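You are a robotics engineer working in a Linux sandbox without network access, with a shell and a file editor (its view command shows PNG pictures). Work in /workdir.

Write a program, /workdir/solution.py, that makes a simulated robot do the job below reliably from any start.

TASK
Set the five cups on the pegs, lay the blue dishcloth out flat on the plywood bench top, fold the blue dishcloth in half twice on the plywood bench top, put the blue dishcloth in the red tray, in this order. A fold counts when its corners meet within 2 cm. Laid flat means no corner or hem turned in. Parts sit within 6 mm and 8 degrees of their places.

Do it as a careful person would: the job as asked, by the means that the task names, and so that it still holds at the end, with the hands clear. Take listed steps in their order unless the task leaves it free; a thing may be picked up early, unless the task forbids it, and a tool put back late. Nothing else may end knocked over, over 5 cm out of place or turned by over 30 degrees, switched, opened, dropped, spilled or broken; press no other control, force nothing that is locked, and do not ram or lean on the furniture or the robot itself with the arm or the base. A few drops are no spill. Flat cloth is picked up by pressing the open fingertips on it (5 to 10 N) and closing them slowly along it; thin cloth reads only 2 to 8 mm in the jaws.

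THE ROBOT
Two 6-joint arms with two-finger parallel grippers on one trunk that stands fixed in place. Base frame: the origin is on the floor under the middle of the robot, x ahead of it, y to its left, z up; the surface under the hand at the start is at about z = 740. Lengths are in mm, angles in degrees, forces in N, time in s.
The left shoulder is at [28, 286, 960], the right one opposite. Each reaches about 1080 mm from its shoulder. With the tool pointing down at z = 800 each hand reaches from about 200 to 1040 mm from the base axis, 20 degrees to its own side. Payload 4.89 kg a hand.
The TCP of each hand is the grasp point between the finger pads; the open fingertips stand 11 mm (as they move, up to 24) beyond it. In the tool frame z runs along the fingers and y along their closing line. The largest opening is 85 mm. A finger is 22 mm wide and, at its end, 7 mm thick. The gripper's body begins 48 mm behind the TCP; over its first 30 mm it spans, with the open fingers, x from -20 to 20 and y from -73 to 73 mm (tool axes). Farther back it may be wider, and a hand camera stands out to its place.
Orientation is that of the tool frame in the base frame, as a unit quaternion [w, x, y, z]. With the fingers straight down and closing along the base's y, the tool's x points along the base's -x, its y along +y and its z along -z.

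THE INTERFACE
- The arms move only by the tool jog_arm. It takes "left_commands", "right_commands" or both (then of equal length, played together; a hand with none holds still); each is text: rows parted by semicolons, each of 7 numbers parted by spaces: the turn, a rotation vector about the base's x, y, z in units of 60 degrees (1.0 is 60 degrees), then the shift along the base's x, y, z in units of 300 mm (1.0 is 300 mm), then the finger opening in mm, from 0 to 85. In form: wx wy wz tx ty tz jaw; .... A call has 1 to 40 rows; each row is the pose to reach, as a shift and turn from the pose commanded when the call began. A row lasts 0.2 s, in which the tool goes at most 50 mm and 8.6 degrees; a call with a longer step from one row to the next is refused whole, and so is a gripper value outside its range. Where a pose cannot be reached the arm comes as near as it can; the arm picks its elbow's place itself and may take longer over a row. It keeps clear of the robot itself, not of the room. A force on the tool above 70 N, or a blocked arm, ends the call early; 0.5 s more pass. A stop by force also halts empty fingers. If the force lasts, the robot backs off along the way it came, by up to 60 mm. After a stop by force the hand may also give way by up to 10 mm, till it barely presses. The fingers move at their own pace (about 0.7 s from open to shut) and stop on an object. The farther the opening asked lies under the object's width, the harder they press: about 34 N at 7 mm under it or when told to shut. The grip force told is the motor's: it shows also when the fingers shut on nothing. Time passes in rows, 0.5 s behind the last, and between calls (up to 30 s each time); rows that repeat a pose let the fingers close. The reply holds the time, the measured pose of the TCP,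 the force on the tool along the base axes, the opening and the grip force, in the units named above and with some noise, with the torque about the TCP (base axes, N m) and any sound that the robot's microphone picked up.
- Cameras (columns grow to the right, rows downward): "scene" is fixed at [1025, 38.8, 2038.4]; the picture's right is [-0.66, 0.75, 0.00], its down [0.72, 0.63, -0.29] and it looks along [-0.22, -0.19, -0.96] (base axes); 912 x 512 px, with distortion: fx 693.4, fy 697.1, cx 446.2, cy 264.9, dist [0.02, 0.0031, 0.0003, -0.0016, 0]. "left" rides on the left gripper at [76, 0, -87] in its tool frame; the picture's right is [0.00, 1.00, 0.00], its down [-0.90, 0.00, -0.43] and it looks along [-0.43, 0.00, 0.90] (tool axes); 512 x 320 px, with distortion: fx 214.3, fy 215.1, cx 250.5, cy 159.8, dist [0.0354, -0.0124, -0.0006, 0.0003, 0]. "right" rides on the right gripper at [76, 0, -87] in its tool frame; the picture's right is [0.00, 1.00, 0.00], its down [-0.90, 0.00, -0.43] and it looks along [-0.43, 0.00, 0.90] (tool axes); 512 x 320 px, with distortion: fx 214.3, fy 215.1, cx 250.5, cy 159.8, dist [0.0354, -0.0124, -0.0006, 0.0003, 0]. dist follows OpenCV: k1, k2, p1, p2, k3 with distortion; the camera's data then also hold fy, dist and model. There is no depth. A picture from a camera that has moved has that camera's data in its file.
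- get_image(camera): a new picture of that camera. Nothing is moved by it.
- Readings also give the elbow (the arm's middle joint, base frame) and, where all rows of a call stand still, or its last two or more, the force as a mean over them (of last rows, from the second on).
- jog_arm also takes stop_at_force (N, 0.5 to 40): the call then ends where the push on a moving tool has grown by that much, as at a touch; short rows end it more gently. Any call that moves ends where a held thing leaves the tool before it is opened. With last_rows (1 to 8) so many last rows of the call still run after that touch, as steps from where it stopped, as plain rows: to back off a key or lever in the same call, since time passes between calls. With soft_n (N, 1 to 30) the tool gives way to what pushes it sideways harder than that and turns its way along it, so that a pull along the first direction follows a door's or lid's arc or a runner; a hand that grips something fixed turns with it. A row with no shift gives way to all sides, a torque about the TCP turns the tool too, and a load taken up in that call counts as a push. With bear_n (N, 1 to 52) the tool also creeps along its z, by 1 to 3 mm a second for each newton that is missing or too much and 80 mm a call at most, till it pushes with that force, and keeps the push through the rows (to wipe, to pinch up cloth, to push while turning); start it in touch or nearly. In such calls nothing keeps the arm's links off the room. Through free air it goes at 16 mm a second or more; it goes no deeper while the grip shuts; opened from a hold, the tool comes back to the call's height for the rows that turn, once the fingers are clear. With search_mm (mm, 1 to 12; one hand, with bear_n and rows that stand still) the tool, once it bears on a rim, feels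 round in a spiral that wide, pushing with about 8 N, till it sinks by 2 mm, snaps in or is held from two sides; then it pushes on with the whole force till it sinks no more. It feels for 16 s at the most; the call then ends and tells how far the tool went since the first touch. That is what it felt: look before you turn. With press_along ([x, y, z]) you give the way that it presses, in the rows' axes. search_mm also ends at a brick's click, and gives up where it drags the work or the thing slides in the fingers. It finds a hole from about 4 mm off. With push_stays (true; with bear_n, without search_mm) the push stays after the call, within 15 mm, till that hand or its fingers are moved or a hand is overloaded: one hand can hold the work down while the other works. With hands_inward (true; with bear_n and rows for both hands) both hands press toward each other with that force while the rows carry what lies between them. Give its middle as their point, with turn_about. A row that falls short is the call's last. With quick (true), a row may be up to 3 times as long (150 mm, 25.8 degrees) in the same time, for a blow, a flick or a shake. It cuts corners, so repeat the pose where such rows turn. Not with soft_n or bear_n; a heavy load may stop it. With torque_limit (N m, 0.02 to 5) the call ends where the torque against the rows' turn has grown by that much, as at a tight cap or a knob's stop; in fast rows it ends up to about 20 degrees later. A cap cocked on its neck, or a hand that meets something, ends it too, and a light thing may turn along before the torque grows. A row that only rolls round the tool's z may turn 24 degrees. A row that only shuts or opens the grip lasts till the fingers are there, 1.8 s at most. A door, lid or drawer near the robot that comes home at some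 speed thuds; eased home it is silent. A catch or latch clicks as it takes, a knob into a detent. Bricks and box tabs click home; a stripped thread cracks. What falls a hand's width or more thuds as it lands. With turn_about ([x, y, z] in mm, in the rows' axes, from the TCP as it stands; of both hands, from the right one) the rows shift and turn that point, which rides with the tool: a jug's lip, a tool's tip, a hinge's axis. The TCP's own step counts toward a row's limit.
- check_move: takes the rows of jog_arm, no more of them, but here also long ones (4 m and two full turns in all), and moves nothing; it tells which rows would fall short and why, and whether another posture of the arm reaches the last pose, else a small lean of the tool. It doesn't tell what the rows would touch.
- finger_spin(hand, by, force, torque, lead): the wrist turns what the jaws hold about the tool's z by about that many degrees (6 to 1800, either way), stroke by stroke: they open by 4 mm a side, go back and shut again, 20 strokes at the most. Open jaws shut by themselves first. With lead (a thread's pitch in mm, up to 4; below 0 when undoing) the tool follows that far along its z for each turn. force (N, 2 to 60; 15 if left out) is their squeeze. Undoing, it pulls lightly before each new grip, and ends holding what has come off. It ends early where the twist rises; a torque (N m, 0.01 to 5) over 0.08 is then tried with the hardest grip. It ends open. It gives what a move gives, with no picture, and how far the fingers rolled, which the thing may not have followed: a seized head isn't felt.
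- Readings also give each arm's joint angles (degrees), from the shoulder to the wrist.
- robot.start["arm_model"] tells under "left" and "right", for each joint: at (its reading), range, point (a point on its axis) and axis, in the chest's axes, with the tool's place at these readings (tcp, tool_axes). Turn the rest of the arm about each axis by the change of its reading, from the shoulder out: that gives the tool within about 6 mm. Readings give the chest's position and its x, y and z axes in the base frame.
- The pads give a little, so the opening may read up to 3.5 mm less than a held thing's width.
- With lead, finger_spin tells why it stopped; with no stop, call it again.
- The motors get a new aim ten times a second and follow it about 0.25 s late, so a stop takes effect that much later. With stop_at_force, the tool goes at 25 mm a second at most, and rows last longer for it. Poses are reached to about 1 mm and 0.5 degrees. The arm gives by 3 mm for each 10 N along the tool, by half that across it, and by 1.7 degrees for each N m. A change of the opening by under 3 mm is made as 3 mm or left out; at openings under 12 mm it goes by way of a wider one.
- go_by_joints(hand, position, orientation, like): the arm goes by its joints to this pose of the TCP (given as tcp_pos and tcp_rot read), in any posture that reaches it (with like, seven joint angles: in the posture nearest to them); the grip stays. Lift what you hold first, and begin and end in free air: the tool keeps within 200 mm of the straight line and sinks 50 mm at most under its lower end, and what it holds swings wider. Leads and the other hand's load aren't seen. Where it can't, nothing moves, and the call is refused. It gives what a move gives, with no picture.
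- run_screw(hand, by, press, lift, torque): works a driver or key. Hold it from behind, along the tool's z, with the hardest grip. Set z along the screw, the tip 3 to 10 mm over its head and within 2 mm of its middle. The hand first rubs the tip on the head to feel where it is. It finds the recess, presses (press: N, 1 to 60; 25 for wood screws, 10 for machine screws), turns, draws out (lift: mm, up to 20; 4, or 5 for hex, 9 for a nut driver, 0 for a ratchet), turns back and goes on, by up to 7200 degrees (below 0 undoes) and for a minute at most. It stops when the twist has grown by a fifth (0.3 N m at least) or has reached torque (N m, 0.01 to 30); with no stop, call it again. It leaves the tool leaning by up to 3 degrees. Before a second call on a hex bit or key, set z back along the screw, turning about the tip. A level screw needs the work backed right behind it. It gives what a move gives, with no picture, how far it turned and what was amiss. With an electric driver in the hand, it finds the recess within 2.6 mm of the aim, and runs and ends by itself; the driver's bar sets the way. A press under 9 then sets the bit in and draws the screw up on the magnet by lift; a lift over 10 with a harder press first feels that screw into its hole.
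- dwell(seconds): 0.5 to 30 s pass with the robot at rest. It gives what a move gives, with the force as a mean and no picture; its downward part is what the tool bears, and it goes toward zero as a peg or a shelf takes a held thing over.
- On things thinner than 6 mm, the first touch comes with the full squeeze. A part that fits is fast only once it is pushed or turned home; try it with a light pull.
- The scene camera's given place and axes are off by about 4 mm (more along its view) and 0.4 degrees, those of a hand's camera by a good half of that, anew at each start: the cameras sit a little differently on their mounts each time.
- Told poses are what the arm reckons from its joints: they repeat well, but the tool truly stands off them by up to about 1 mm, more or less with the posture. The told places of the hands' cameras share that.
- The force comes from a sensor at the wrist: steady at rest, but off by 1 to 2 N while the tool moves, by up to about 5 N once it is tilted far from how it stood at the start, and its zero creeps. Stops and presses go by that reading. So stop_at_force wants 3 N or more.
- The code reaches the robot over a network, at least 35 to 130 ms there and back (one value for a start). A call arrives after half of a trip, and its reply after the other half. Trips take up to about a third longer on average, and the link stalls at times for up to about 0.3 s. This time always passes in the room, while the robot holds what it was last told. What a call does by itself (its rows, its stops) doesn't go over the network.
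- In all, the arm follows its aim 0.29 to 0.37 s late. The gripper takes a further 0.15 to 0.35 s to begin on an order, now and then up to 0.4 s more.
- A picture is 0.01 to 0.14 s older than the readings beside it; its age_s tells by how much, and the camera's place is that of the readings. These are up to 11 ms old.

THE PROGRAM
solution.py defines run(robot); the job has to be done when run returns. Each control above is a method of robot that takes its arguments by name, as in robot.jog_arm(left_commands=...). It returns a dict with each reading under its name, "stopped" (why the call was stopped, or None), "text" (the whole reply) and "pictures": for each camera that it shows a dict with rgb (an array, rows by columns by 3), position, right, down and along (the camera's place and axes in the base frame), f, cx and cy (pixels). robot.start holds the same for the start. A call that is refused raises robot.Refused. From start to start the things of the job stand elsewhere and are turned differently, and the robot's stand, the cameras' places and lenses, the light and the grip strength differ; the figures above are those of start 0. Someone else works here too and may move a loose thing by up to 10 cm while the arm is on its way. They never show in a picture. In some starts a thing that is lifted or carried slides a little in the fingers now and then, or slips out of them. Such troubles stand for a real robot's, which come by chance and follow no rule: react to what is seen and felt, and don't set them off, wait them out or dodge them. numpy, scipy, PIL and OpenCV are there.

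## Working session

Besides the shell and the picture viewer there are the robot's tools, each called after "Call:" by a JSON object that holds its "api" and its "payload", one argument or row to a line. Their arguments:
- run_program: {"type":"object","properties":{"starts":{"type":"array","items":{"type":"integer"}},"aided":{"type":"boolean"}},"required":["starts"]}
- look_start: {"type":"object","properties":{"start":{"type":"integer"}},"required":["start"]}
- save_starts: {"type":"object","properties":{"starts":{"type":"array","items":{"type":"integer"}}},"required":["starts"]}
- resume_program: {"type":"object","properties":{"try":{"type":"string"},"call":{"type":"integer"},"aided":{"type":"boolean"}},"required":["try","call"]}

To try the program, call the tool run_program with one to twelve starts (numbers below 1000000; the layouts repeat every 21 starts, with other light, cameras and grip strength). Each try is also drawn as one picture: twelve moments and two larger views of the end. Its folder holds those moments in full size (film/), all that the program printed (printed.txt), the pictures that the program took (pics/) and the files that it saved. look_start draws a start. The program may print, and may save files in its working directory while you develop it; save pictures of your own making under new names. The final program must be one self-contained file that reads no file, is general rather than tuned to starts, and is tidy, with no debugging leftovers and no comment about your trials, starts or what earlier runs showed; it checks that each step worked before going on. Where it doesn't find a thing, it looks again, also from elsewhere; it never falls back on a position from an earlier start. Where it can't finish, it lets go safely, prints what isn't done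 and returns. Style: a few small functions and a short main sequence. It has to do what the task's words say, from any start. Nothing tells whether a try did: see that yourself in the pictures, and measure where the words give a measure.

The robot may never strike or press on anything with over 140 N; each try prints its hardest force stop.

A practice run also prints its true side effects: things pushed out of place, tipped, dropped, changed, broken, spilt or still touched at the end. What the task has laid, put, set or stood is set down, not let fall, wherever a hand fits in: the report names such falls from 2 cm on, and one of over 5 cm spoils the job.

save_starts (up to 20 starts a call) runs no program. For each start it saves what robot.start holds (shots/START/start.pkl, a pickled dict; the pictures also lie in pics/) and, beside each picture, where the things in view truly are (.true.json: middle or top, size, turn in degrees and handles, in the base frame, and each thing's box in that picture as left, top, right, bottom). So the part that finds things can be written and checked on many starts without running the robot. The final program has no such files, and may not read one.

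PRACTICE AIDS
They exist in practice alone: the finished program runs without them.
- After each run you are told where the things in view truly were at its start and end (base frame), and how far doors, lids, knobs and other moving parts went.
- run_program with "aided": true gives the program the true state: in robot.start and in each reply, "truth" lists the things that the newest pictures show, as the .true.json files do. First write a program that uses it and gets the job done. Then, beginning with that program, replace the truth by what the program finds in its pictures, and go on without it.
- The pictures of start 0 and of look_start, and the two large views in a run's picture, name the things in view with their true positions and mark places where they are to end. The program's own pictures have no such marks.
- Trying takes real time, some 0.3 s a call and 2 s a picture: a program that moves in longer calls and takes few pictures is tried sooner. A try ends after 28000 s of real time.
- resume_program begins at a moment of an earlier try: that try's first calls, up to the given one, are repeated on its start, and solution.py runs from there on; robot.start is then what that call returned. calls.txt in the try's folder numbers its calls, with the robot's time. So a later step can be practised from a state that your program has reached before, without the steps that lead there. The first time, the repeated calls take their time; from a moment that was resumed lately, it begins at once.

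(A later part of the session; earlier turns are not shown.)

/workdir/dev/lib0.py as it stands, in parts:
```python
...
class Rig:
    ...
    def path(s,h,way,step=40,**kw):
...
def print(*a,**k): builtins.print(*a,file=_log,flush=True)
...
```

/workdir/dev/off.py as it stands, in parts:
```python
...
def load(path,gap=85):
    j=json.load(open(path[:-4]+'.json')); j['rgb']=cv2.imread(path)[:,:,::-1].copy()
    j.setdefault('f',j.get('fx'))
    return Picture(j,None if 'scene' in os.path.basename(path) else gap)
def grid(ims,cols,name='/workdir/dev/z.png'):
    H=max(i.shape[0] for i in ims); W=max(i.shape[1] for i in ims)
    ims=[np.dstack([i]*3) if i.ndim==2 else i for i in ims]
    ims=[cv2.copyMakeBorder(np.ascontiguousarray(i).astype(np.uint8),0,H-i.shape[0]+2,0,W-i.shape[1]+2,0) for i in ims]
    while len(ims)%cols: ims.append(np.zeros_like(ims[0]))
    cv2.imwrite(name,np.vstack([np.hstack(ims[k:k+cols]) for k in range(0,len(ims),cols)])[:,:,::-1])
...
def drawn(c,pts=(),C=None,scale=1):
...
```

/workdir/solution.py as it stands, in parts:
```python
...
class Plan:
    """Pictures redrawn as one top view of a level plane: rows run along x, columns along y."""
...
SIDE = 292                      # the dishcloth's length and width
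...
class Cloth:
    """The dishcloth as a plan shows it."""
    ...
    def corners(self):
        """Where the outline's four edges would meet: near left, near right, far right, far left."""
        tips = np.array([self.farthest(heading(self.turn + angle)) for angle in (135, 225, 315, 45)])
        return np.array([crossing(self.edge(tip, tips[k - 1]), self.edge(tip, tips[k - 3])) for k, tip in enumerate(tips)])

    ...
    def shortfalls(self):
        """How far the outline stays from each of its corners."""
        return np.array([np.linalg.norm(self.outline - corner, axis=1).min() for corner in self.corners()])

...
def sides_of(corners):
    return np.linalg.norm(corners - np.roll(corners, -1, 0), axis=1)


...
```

View /workdir/runs/057_start152/film.png

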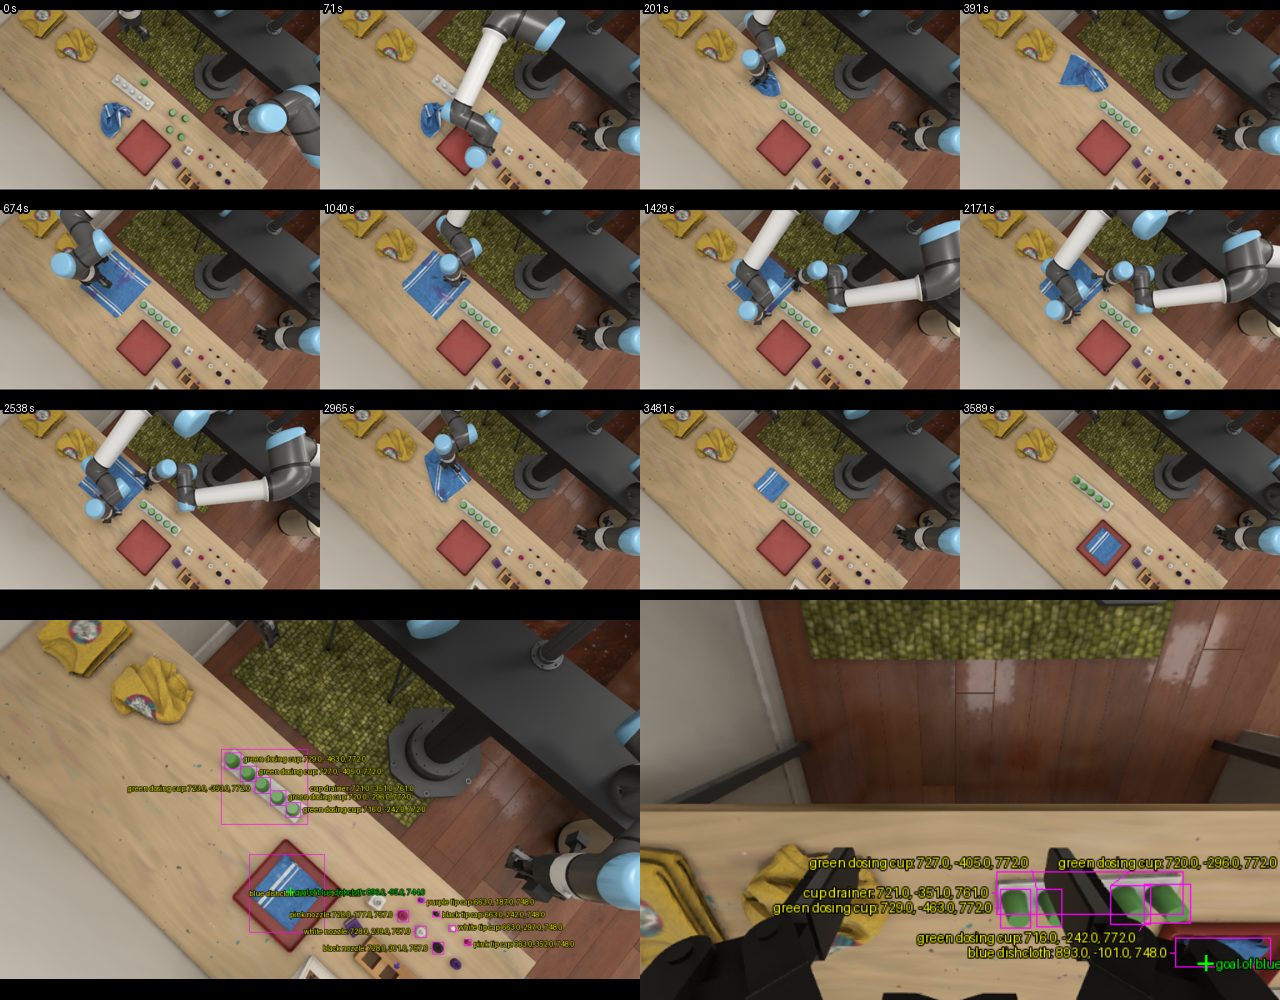

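```bash
cd /workdir && cat dev/sv.py; sed -n 825,1197p solution.py
```

```text
# sv.py RUN_startS first last [every] : the surveys of a stretch, as plans
import sys; sys.path.insert(0,'/workdir/dev'); from off import *
num=lambda f:int(os.path.basename(f).split('_')[0])
fs=[f for f in sorted(glob.glob(f'/workdir/runs/{sys.argv[1]}/pics/*right.png'),key=num) if int(sys.argv[2])<=num(f)<=int(sys.argv[3])]
groups=[];last=-9
for f in fs:
    z=json.load(open(f[:-4]+'.json'))['position'][2]
    if z<1000: last=-9; continue
    if num(f)-last>2: groups.append([])
    groups[-1].append(f); last=num(f)
ims=[];was=-99
for g in groups:
    if num(g[0])-was<int(sys.argv[4]): continue
    was=num(g[-1])
    c=Cloth(Plan([load(f) for f in g],(540,-680),(1000,-220),3,1.5))
    im=drawn(c,scale=0.55); cv2.putText(im,str(num(g[0])),(3,12),0,0.45,(255,255,255),1); ims.append(im)
grid(ims,9)
        """Takes the hem so far out from the bench's edge, so high and with the fingers so tilted."""
        limit = left_reach(self.y + self.offsets[0, 1], 120)
        carry(self.rig, *[self.at(np.array([min(self.edge + out, limit), self.y]), height, tilt)
                          for out, height, tilt in way], step=step)


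# ---------------------------------------------------------------- spreading the cloth

def is_heap(cloth):
    return cloth.area < 0.45 * SIDE ** 2


def is_open(cloth, short=21):
    return sides_of(cloth.corners()).min() > SIDE - short and cloth.area > 0.92 * SIDE ** 2


def is_flat(cloth):
    return is_open(cloth, 13) and cloth.shortfalls().max() < 7


def has_straight_hem(cloth):
    return sides_of(cloth.corners())[0] > SIDE - 13 and cloth.shortfalls()[:2].max() < 8 and cloth.area > 0.6 * SIDE ** 2


def is_curled(rig, corner):
    """Whether a corner curls up so far that it looks rounded from straight above."""
    view = Cloth(rig.look("right", corner, 170).around(corner, 90))
    return view.found and (np.linalg.norm(view.points - view.farthest(corner - view.middle), axis=1) < 18).sum() > 350


def pinch_spot(cloth, tip, inward, deeper):
    """The place nearest to this tip at which both fingers stand on the cloth."""
    way, fingers = unit(heading(inward) + unit(cloth.middle - tip)), 23 * heading(inward + 90)
    spots = [tip + depth * way for depth in range(16, 60, 2)]
    return next((xy for xy in spots if cloth.plan.at(cloth.mask, [xy + fingers, xy - fingers]).min() > 0.5), spots[-1]) + deeper * way


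def corner_grips(cloth, side, deeper=0):
    """Where the left and the right hand pinch the two corners of this side, and the way inward from each."""
    tips = sorted(cloth.ends(side), key=lambda tip: tip[0] - tip[1])
    inward = bearing(tips[0] - ARM_AXIS["left"]), bearing(tips[1] - tips[0]) + (135 if side is TO_ROBOT else -135)
    return [pinch_spot(cloth, tip, way, deeper) for tip, way in zip(tips, inward)], inward


def has_room(left, right):
    """Whether the hands get to these two places without meeting each other."""
    farther, leftward = right - left
    return left[0] < left_reach(left[1], 0) - 25 and (leftward < -88 or farther > 160 and leftward < 50)


def side_to_draw(cloth):
    """The side to hang the cloth by; None if neither has room for both hands."""
    long_left = not is_heap(cloth) and np.subtract(*cloth.ends(TO_LEFT))[0] > 190
    sides = (TO_LEFT, TO_ROBOT) if long_left else (TO_ROBOT, TO_LEFT)
    return next((side for side in sides if has_room(*corner_grips(cloth, side, 3)[0])), None)


def pinch(rig, **poses):
    """Pinches up the cloth with the hands named, all at once; tells whether each holds some."""
    rig.rest("right")
    for hand, p in poses.items():
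        p = reaching(hand, changed(p, jaw=40))
        rig.travel(hand, changed(p, rise=80), changed(p, rise=20))
        rig.touch(hand, 34)
    down = {hand: rig.pose(hand) for hand in poses}
    middle = np.mean([p[:2] for p in down.values()], axis=0)
    rig.play({hand: [changed(p, slack * unit(middle - p[:2]), jaw=jaw)
                     for slack, jaw in ((0, 40), (3, 40), (6, 40), (6, 20), (6, 0), (6, 0))] for hand, p in down.items()},
             bear_n=7, press_along=DOWN.tolist())
    rig.move({hand: [changed(rig.pose(hand), rise=12)] for hand in poses}, step=6)
    return all(map(rig.holds, poses))


def fetch(rig, lane, cloth):
    """Lifts the cloth from where it has got to and draws it out along the lane."""
    depth = ndimage.distance_transform_edt(cloth.mask)[cloth.mask] * cloth.plan.cell
    spots = cloth.points[depth > min(28, 0.8 * depth.max())]
    clear = spots[abs(spots[:, 0] - lane.rack[0]) > 55]
    spot = min(clear if len(clear) else spots, key=lambda xy: xy[0] + xy[1])
    rig.rest("left")
    if pinch(rig, right=pose(spot, 15, 45)):
        near, far = lane.middle + (-70, 0), lane.middle + (170, 0)
        rig.go("right", pose(spot, 400, 45), pose(near, 400, 45), pose(near, 270, 45), pose(far, 30, 45), step=25)
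    rig.grip(40, "right")
    rig.go("right", changed(rig.pose("right"), rise=70))


def draw_over_edge(rig, lane, cloth, side, deeper):
    """Pinches the two corners of one side, hangs the cloth before the bench and draws it over the edge onto the top."""
    grips, inward = corner_grips(cloth, side, deeper)
    yaws = inward[0] + (0 if side is TO_ROBOT else 180), wrap(inward[1], 180, 45)
    span, angle = norm(grips[1] - grips[0]) - 20, bearing(grips[1] - grips[0])

    def at(out, height, share=1):
        left, turn = np.array([lane.edge + out, lane.left - 25]), share * (-90 - angle)
        return (pose(left, height, yaws[0] + turn, (15, -20)),
                pose(left + span * heading(angle + turn), height, yaws[1] + turn))

    if not pinch(rig, left=pose(grips[0], 0, yaws[0], 22 * heading(inward[0])), right=pose(grips[1], 0, yaws[1])):
        return let_go(rig)
    carry(rig, at(grips[0][0] - lane.edge, 110, 0), at(45, 290, 0.5), at(45, 300))
    rig.go("right", changed(rig.pose("right"), (0, span - 300)), step=2.5, stop_at_force=3)
    span = rig.pose("left")[1] - rig.pose("right")[1] - 8
    carry(rig, at(45, 300))
    carry(rig, at(-60, 290), at(-60, 60), *[at(-60, 56)] * 4)
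    carry(rig, at(60, 56), step=15)
    lay_down(rig, lane)


def smooth(rig, lane, cloth):
    """Hangs the cloth by its near hem and lays it down toward the robot, which leaves no pleats as a pinch does."""
    hem = Hem(rig, lane, cloth, 19)
    hem.carry((-10, 40, 55), (60, 110, 40), (130, 230, 35), *[(205, 305, 40)] * 7)
    hem.carry((205, 284, 40), (150, 258, 40), (40, 150, 40), (-50, 50, 50), (-85, 5, 55), step=15)
    let_go(rig, 30)


def brush_corners(rig, lane, cloth):
    """Strokes outward over each corner with the shut fingers, which turns out what is turned in."""
    for corner in cloth.corners():
        out = unit(corner - cloth.middle)
        start, yaw = corner - 80 * out, yaw_closing(out)
        rig.travel("right", pose(start, 14, yaw), over=65)
        rig.touch("right", 18)
        height = min(rig.pose("right")[2] - BENCH, 2) + 2.5
        rig.go("right", pose(start, height, yaw), pose(corner + 8 * out, height, yaw), step=10)


def spread(rig, lane, cloth):
    """Hangs the cloth up and draws it out, by one side after another, till it lies flat."""
    smoothed = laid = 0
    for count in range(70):
        if (cloth.points[:, 1] > lane.left + 40).mean() > 0.25 or count % 7 == 6 and cloth.area < 0.6 * SIDE ** 2:
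            cloth = attempt(fetch, rig, lane, cloth)
            continue
        cloth = pull_ashore(rig, lane, cloth)
        if is_heap(cloth):
            cloth = stage(rig, lane, cloth, Cloth.striped_side, 30)
        else:
            cloth = stage(rig, lane, cloth, slack=4 if has_straight_hem(cloth) else 12)
        if is_open(cloth):
            cloth = attempt(brush_corners, rig, lane, cloth)
        if is_flat(cloth):
            laid += 1
            if laid > 4 or not any(is_curled(rig, corner) for corner in cloth.corners()[:2]):
                return cloth
        smoothed = smoothed + 1 if has_straight_hem(cloth) and not is_flat(cloth) and smoothed < 2 else 0
        if smoothed:
            cloth = attempt(smooth, rig, lane, cloth)
        elif (side := side_to_draw(cloth)) is not None:
            cloth = attempt(draw_over_edge, rig, lane, cloth, side, 3 * (count % 3 == 2))
        else:
            cloth = attempt(fetch, rig, lane, cloth)
    raise Stuck("the dishcloth would not lie flat")


# ---------------------------------------------------------------- folding

def edge_picture(rig, hand, edge):
    """A hand's picture, with the camera's place put right by where it shows the bench's edge."""
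    picture = rig.picture(hand)
    seen = find_edge(picture.plan((edge - 16, picture.eye[1] - 70), (edge + 16, picture.eye[1] + 70), 0))
    if seen is not None:
        picture.eye[0] += edge - seen
    return picture


def fold(rig, lane, cloth, jut, thickness, spare, follow):
    """Hangs the cloth by its near corners, draws its lower half over the edge and lays the upper half back on it.

    The hands go `spare` mm past the lower corners and turn by the share `follow` of the lower half's turn.
    """
    hem = Hem(rig, lane, cloth, jut)
    hem.carry((-10, 40, 55), (60, 110, 40), (100, 230, 35), (50, 310, 35), (-55, 310, 35), *[(-55, 205, 35)] * 4)
    hem.carry((40, 205, 35), (140, 172, 35), (210, 122, 35), (137, 108, 35), (105, 88, 35), step=15)
    lower = Cloth(Plan([edge_picture(rig, hand, lane.edge) for hand in HANDS],
                       (lane.edge - 30, hem.y - 230), (lane.edge + 130, hem.y + 230), thickness))
    if not lower.found or abs(norm(np.subtract(*lower.ends(TO_ROBOT))) - hem.width) > 40:
        raise Slipped
    left, right = lower.ends(TO_ROBOT) - np.outer(spare, TO_ROBOT)
    middle, turn = (left + right) / 2, follow * np.clip(bearing(left - right) - 90, -15, 15)
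    both(rig, *[hem.at(middle + out * heading(turn), height + thickness, tilt, turn)
                for out, height, tilt in ((48, 62, 45), (10, 22, 55), (0, 13, 55))], step=10)
    let_go(rig, 30, 9)
    return middle + (70, 0)


def swing(rig, lane, strip):
    """Turns the strip, which lies across, about its left end till it points away from the robot."""
    pivot = strip.middle + 72 * heading(strip.turn + 90)
    way = [(pivot + min(1, 3 * share) * np.array([18, -38]) + 182 * heading(angle), angle)
           for share, angle in zip(np.linspace(0, 1, 13), np.linspace(strip.turn - 90, 0, 13))]
    slide(rig, *way, (way[-1][0] + (35, 0), 0))
    return pivot + (110, -38)


def lies_across(strip):
    near, right = sides_of(strip.corners())[:2]
    return near > right


def is_folded(cloth, length, notch=9):
    """Whether the layers cover each other in a rectangle of this length, with no deeper notch at a corner."""
    sides = np.array([SIDE / 2, SIDE / 2, length, length])
    excess = np.sort(sides_of(cloth.corners())) - sides
    return (excess.min() > -16 and (excess < 10 + 0.025 * sides).all() and cloth.shortfalls().max() < notch
            and cloth.area > 0.93 * length * SIDE / 2)


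def fold_once(rig, lane, cloth):
    return attempt(fold, rig, lane, stage(rig, lane, cloth, slack=4), 19, 2, (-2, 3), 1)


def fold_again(rig, lane, strip):
    for _ in range(3):
        if lies_across(strip):
            strip = attempt(swing, rig, lane, strip)
    strip = stage(rig, lane, pull_ashore(rig, lane, strip), slack=4, aside=12)
    if lies_across(strip) or not is_folded(strip, SIDE):
        return strip
    return attempt(fold, rig, lane, strip, 21, 7, (0, 0), 0.45)


# ---------------------------------------------------------------- the tray

def inspect_tray(rig):
    """The tray's place, seen from close by."""
    tray = search(rig, find_tray, "tray")
    close = find_tray(rig.look("right", tray[:2] + 30 * TO_ROBOT, 300))
    return tray if close is None else close


def lay_in_tray(rig, lane, packet):
    """Hangs the packet by its near corners, lands its far side in the tray and lays it down toward the robot."""
    tray = inspect_tray(rig)
    hem = Hem(rig, lane, stage(rig, lane, survey(rig, packet.middle), slack=6), 24)

    def over_tray(*way):
        return [hem.at(placed([out, 0], tray), height, tilt, tray[2]) for out, height, tilt in way]

    hem.carry((-10, 40, 55), (60, 120, 40), (130, 220, 35))
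    carry(rig, *over_tray((62, 214, 35), *[(62, 154, 35)] * 6))
    both(rig, *over_tray((62, 132, 35), (32, 104, 35), (-47, 49, 40), (-69, 24, 42)), step=10)
    let_go(rig, 26, 12)
    return tray[:2]


def stow(rig, lane, packet):
    return attempt(lay_in_tray, rig, lane, packet)


def is_in_tray(rig, cloth):
    tray = inspect_tray(rig)
    return abs(turned(cloth.corners() - tray[:2], -tray[2])).max() < TRAY / 2 - 3


# ---------------------------------------------------------------- room for the cloth

def feel_edge(rig, x, y):
    """The x of the bench's near edge: seen from over this place, then felt with the fingers' side."""
    looks = (rig.look("right", np.array([x - back, y - aside]), 200) for back, aside in ((0, 0), (40, 90), (-50, -70)))
    plans = (picture.plan(picture.eye[:2] - (200, 120), picture.eye[:2] + (30, 120), 0) for picture in looks)
    seen = next((edge for edge in map(find_edge, plans) if edge is not None), None)
    if seen is None:
        raise Stuck("the bench's edge was not found")
    rig.travel("right", pose((seen - 45, y), 40), pose((seen - 45, y), -10), pose((seen - 24, y), -10))
    rig.go("right", pose((seen + 2, y), -10), step=1.5, stop_at_force=3)
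    felt = rig.pose("right")[0] + 11
    rig.go("right", pose((seen - 30, y), -10), pose((seen - 30, y), 120))
    if abs(felt - seen) < 9:
        rig.squint["right"] += felt - seen
        return felt
    return seen


def free_run(rig, rack, way):
    """How far the bench is clear beyond the drainer's end on this side."""
    end = max(placed([(-RACK[0] / 2, 0), (RACK[0] / 2, 0)], rack), key=lambda xy: xy @ way)
    plan = rig.look("right", end + 60 * way, 240).around(end, 260, 0)
    ahead, aside = np.moveaxis(turned(plan.xy - end, -bearing(way)), -1, 0)
    things = plan.opened(plan.seen & ~plan.wood, 9) & (abs(aside) < RACK[1] / 2 + 8) & (ahead > 14)
    return ahead[things].min(initial=260) - 12


def slide_rack(rig, rack, goal):
    """Grips the drainer across its board and slides it toward the goal, as far as the bench is clear; gives its place."""
    for _ in range(3):
        way = unit(goal - rack[:2])
        run = norm(goal - rack[:2])
        if run < 10 or (run := min(run, free_run(rig, rack, way))) < 10:
            break
        yaw = seating_yaw("right", rack)
        rig.travel("right", pose(rack[:2], 60, yaw, jaw=78), pose(rack[:2], 12, yaw, jaw=78))
        if rig.touch("right", 32) and rig.pose("right")[2] < BENCH:
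            rig.go("right", changed(rig.pose("right"), rise=7))
            rig.grip(RACK[1] - 9, "right")
            rig.go("right", changed(rig.pose("right"), run * way, 1), step=5, stop_at_force=15)
            rig.grip(78, "right")
        rig.go("right", changed(rig.pose("right"), rise=85))
        rack, _ = inspect_rack(rig, "right", np.r_[rig.pose("right")[:2], rack[2]])
    return rack


class Lane:
    """The free stretch of bench to the right of the drainer and the tray, where the cloth is worked on."""

    LEFT_HAND_LIMIT = -320      # the left hand is too short for a lane that begins farther right

    def __init__(self, rig, rack):
        def right_end(place):
            return placed(box_outline(RACK), place)[:, 1].min()

        tray_end = search(rig, find_tray, "tray")[1] - TRAY / 2 - 5
        if right_end(rack) < self.LEFT_HAND_LIMIT:
            rack = slide_rack(rig, rack, rack[:2] + (0, self.LEFT_HAND_LIMIT + 40 - right_end(rack)))
        self.rack, self.left = rack, min(right_end(rack), tray_end) - 24
        self.edge = feel_edge(rig, rack[0] - 80, self.left - 110)
        self.middle = np.array([self.edge + 130, self.left - SIDE / 2])


# ---------------------------------------------------------------- the job

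STEPS = ("setting the cups on the pegs", "laying the dishcloth out flat", "the first fold", "the second fold",
         "putting the dishcloth in the tray")


def steps_done(rig, lane, cloth, tried, notch):
    """How many of the steps tried so far stand, by the cloth's look."""
    in_lane = cloth.middle[1] < lane.left
    if tried >= 4 and is_folded(cloth, SIDE / 2, notch):
        return 4 if in_lane else 5 if is_in_tray(rig, cloth) else 1
    if tried >= 3 and is_folded(cloth, SIDE, notch) and in_lane:
        return 3
    return 2 if tried == 2 else 1


def cloth_steps(rig, lane):
    """Takes the cloth through its steps, going back where one has come undone; yields how many steps stand."""
    cloth, done = survey(rig), 1
    for notch in np.linspace(6.3, 9, 28):       # the longer it takes, the less fussy about the corners
        cloth = (spread, fold_once, fold_again, stow)[done - 1](rig, lane, cloth)
        done = steps_done(rig, lane, cloth, done + 1, notch)
        yield done
        if done == len(STEPS):
            return


def tidy_up(rig, home):
    """Lets go of whatever is held, brings the drainer home if it was moved and takes the hands away."""
    for hand in filter(rig.holds, HANDS):
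        put_down(rig, hand)
    rig.rest(*HANDS)
    if home is not None:
        rack = set_cups(rig, search(rig, find_rack, "drainer"))
        if norm(slide_rack(rig, rack, home[:2])[:2] - home[:2]) > 25:
            print("Not done: putting the drainer back.")
        rig.rest(*HANDS)


def run(robot):
    rig, home, done = Rig(robot), None, 0
    try:
        home = set_cups(rig, search(rig, find_rack, "drainer"))
        done = 1
        for done in cloth_steps(rig, Lane(rig, home)):
            pass
    except (Stuck, robot.Refused) as trouble:
        print(f"Stopped: {trouble}.")
    try:
        tidy_up(rig, home)
    except (Stuck, robot.Refused) as trouble:
        print(f"Could not tidy up: {trouble}.")
    print("Not done: " + ", ".join(STEPS[done:]) + "." if done < len(STEPS) else "Done.")
```

```bash
cd /workdir && ls runs/057_start148 runs/057_start148/pics | head -40; ls runs/057_start148/pics | wc -l; head -5 runs/057_start148/calls.txt | cut -c1-200; tail -70 runs/057_start148/calls.txt | cut -c1-110
```

```text
runs/057_start148:
calls.txt
film
film.png
pics
printed.txt
solution.py

runs/057_start148/pics:
000_left.json
000_left.png
000_right.json
000_right.png
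000_scene.json
000_scene.png
003_scene.json
003_scene.png
005_right.json
005_right.png
008_scene.json
008_scene.png
010_right.json
010_right.png
013_right.json
013_right.png
026_right.json
026_right.png
029_right.json
029_right.png
042_right.json
042_right.png
044_right.json
044_right.png
058_right.json
058_right.png
060_right.json
060_right.png
073_right.json
073_right.png
076_right.json
150
1 1.8 s jog_arm
2 3.5 s jog_arm
3 3.6 s get_image
4 7.5 s jog_arm
5 7.5 s get_image
278 620.2 s jog_arm
279 627.1 s jog_arm
280 628.6 s jog_arm
281 630.8 s jog_arm
282 630.8 s get_image
283 633.4 s jog_arm
284 635.7 s jog_arm
285 637.4 s jog_arm
286 639.0 s jog_arm
287 641.5 s jog_arm
288 641.5 s get_image
289 643.7 s jog_arm
290 646.1 s jog_arm
291 647.8 s jog_arm
292 649.3 s jog_arm
293 650.7 s jog_arm
294 650.7 s get_image
295 652.5 s jog_arm
296 652.5 s get_image
297 656.1 s jog_arm
298 659.9 s jog_arm
299 661.7 s jog_arm
300 664.9 s jog_arm
301 667.0 s jog_arm
302 673.5 s jog_arm
303 680.1 s jog_arm
304 680.1 s get_image
305 680.2 s get_image
306 683.1 s jog_arm
307 684.7 s jog_arm
308 687.0 s jog_arm
309 690.9 s jog_arm
310 695.2 s jog_arm
311 695.3 s get_image
312 697.6 s jog_arm
313 697.7 s get_image
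314 702.0 s jog_arm
315 702.1 s get_image
316 705.0 s jog_arm
317 705.1 s get_image
318 707.1 s jog_arm
319 709.3 s jog_arm
320 711.2 s jog_arm
321 712.8 s jog_arm
322 714.3 s jog_arm
323 714.4 s get_image
324 716.1 s jog_arm
325 716.2 s get_image
326 719.7 s jog_arm
327 723.5 s jog_arm
328 725.2 s jog_arm
329 728.4 s jog_arm
330 730.5 s jog_arm
331 733.7 s jog_arm
332 739.2 s jog_arm
333 744.4 s jog_arm
334 746.5 s jog_arm
335 748.9 s jog_arm
336 752.2 s jog_arm
337 755.7 s jog_arm
338 755.8 s get_image
339 759.8 s jog_arm
340 759.8 s get_image
341 764.0 s jog_arm
342 764.0 s get_image
343 768.0 s jog_arm
344 768.0 s get_image
345 772.0 s jog_arm
346 772.0 s get_image
347 776.1 s jog_arm
```

```bash
cd /workdir && cat > dev/flat.py <<'EOF'
# flat.py RUN : per start, the last survey before the final first fold, the strip and the packet
import sys; sys.path.insert(0,'/workdir/dev'); from off import *
num=lambda f:int(os.path.basename(f).split('_')[0])
ims=[]
for d in sorted(glob.glob(f'/workdir/runs/{sys.argv[1]}_start*')):
    rs=sorted(glob.glob(d+'/pics/*right.png'),key=num); ls=sorted(glob.glob(d+'/pics/*left.png'),key=num)
    rn={num(f) for f in rs}
    marks=[num(f) for f in ls if num(f)+1 in rn and num(f)>0]
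    groups=[];last=-9
    for f in rs:
        z=json.load(open(f[:-4]+'.json'))['position'][2]
        if z<1000: last=-9; continue
        if num(f)-last>2: groups.append([])
        groups[-1].append(f); last=num(f)
    def cl(g): return Cloth(Plan([load(f) for f in g],(520,-720),(1000,-200),3,1.5))
    pick=[]
    for g in [g for g in groups if num(g[0])<marks[-1]][::-1]:
        c=cl(g)
        if c.found and c.area>0.75*SIDE**2: pick.append((g,c)); break
    g=[g for g in groups if num(g[0])>marks[-1]][0]; pick.append((g,cl(g)))
    print(d[-3:],'marks',marks,'flat at',num(pick[0][0][0]),'sides',np.round(sides_of(pick[0][1].corners())),'short',np.round(pick[0][1].shortfalls(),1),'area',round(pick[0][1].area/SIDE**2,2))
    g,c=pick[0]
    im=drawn(c,scale=1.0); cv2.putText(im,d[-3:]+' '+str(num(g[0])),(3,14),0,0.5,(255,255,255),1); ims.append(im)
grid(ims,4)
EOF
python3 dev/flat.py 057; grep -n '^SIDE' solution.py
```

```text
146 marks [506, 545] flat at 487 sides [291. 287. 293. 291.] short [0.6 1.5 0.  2.3] area 1.01
147 marks [253, 787, 825] flat at 769 sides [289. 287. 287. 289.] short [3.2 1.8 0.  1.2] area 0.99
148 marks [311, 351] flat at 288 sides [296. 293. 296. 291.] short [0.  2.9 2.1 0. ] area 1.02
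149 marks [307, 346] flat at 287 sides [287. 284. 290. 294.] short [0.4 1.6 1.6 0.5] area 1.0
150 marks [373, 412] flat at 349 sides [289. 293. 296. 294.] short [1.5 3.3 5.4 5.2] area 1.01
151 marks [367, 406] flat at 348 sides [297. 293. 287. 294.] short [5.9 4.9 1.5 0.8] area 1.01
152 marks [1624, 1662] flat at 1606 sides [287. 290. 296. 293.] short [2.  0.6 2.  0.6] area 1.01
153 marks [297, 337] flat at 274 sides [295. 293. 293. 293.] short [0.3 3.1 2.1 3.4] area 1.02
154 marks [305, 345] flat at 281 sides [295. 293. 289. 292.] short [1.5 4.1 2.8 1.5] area 1.01
155 marks [301, 341] flat at 278 sides [294. 298. 280. 288.] short [3.4 6.4 2.  1.2] area 0.99
156 marks [272, 312] flat at 248 sides [294. 292. 291. 292.] short [2.1 0.  1.3 1.7] area 1.02
157 marks [319, 360] flat at 299 sides [293. 293. 297. 295.] short [0.8 4.2 1.  1.6] area 1.02
557:SIDE = 292                      # the dishcloth's length and width
656:SIDEWAYS = {"left": 1, "right": -1}
```

View /workdir/dev/z.png

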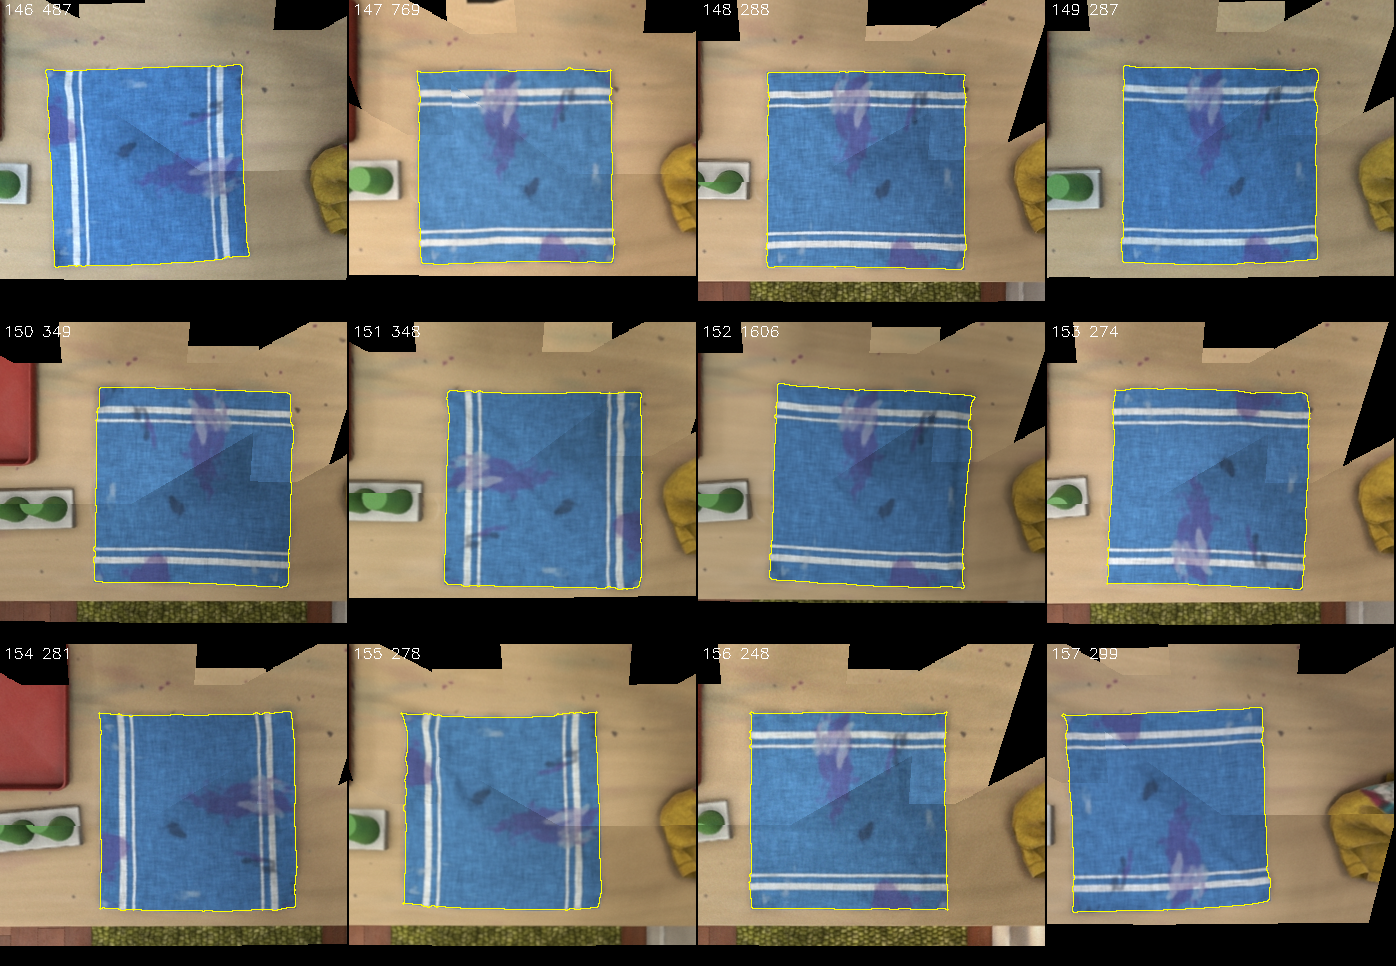

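```bash
cd /workdir && python3 dev/sv.py 057_start152 80 1720 16 && cp dev/z.png dev/z152.png && python3 dev/sv.py 057_start147 200 860 10 && cp dev/z.png dev/z147.png; python3 -c "
from PIL import Image
for f in ('dev/z152.png','dev/z147.png'): print(Image.open(f).size)"
```

```text
(1539, 1197)
(1539, 684)
```

View /workdir/dev/z152.png

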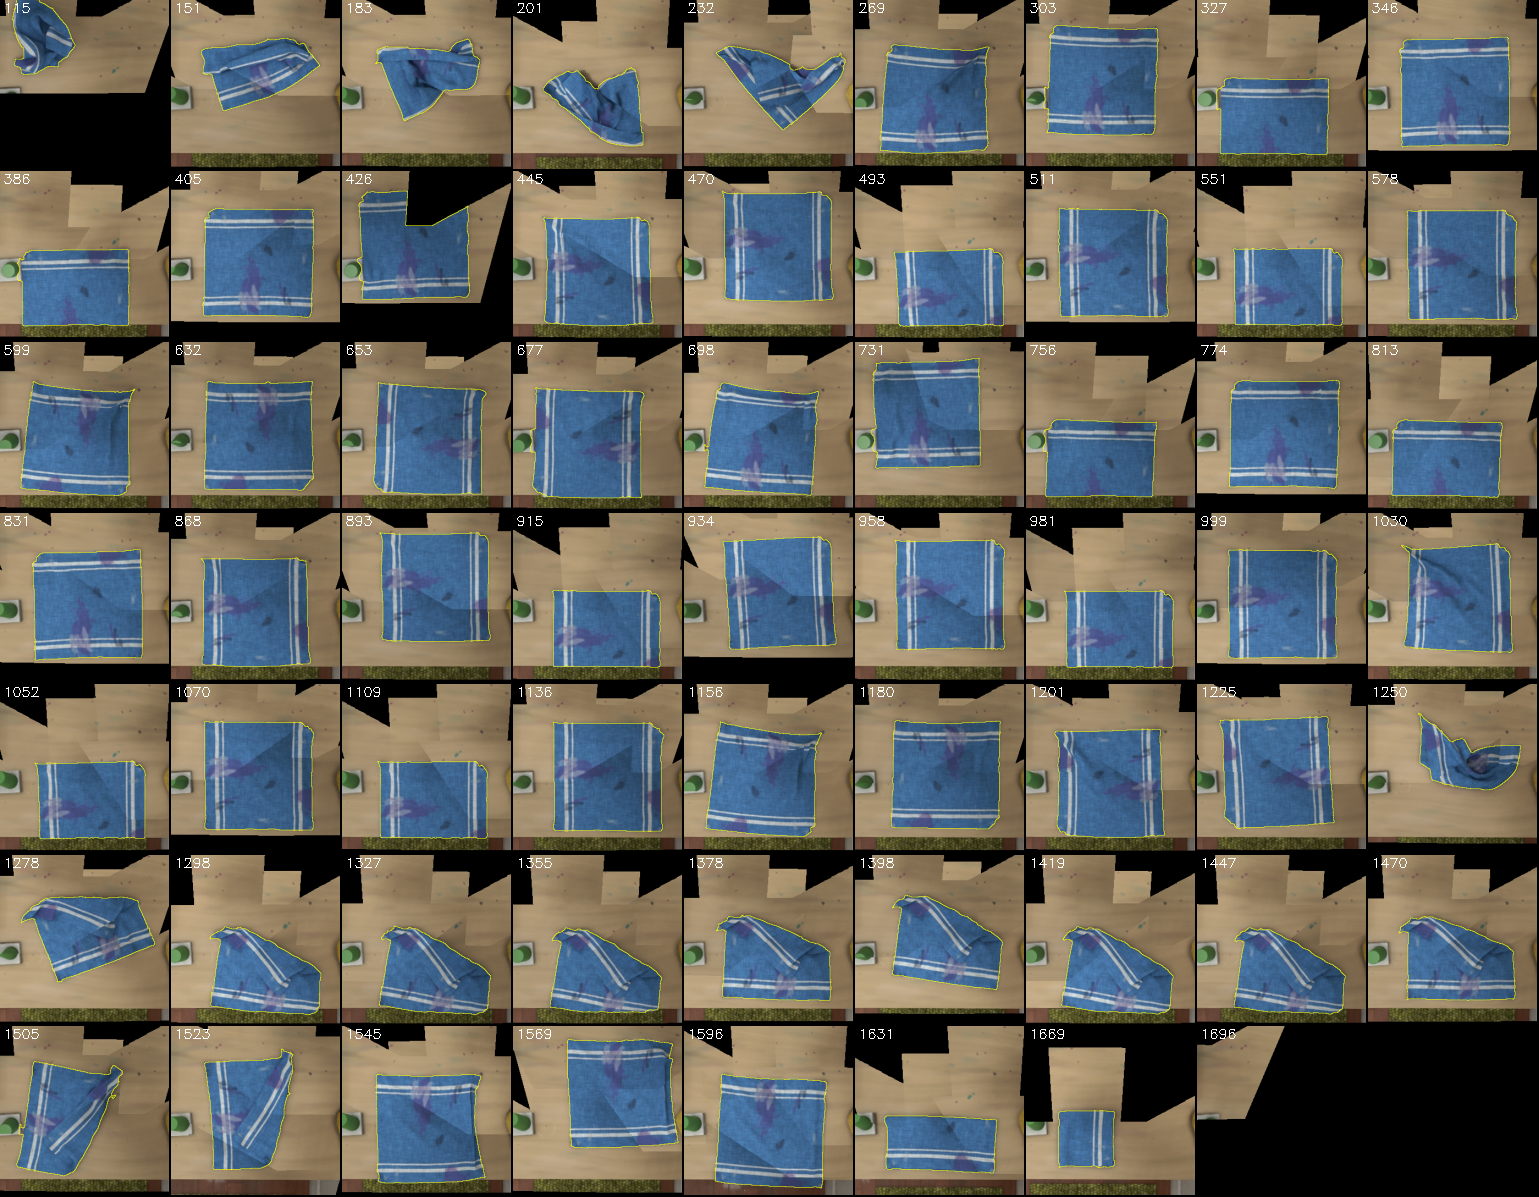

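View /workdir/dev/z147.png

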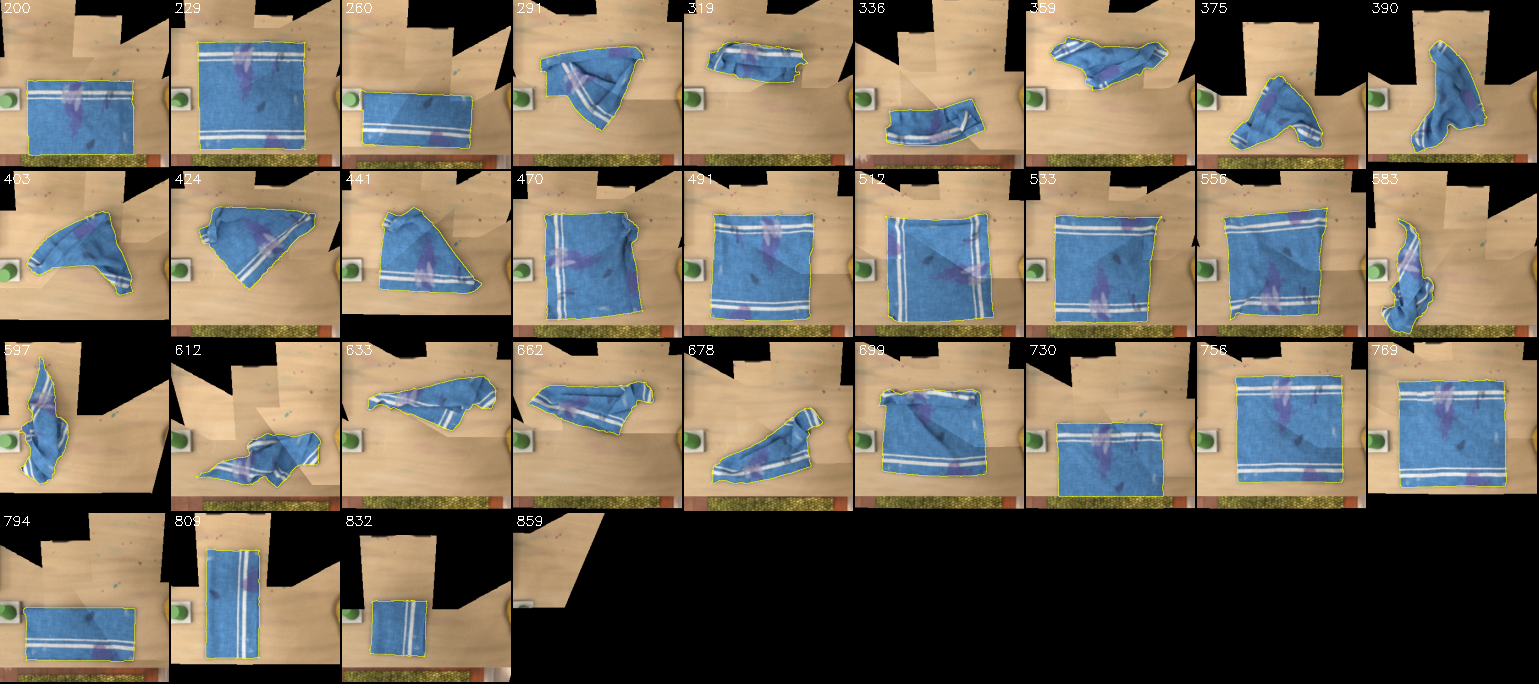

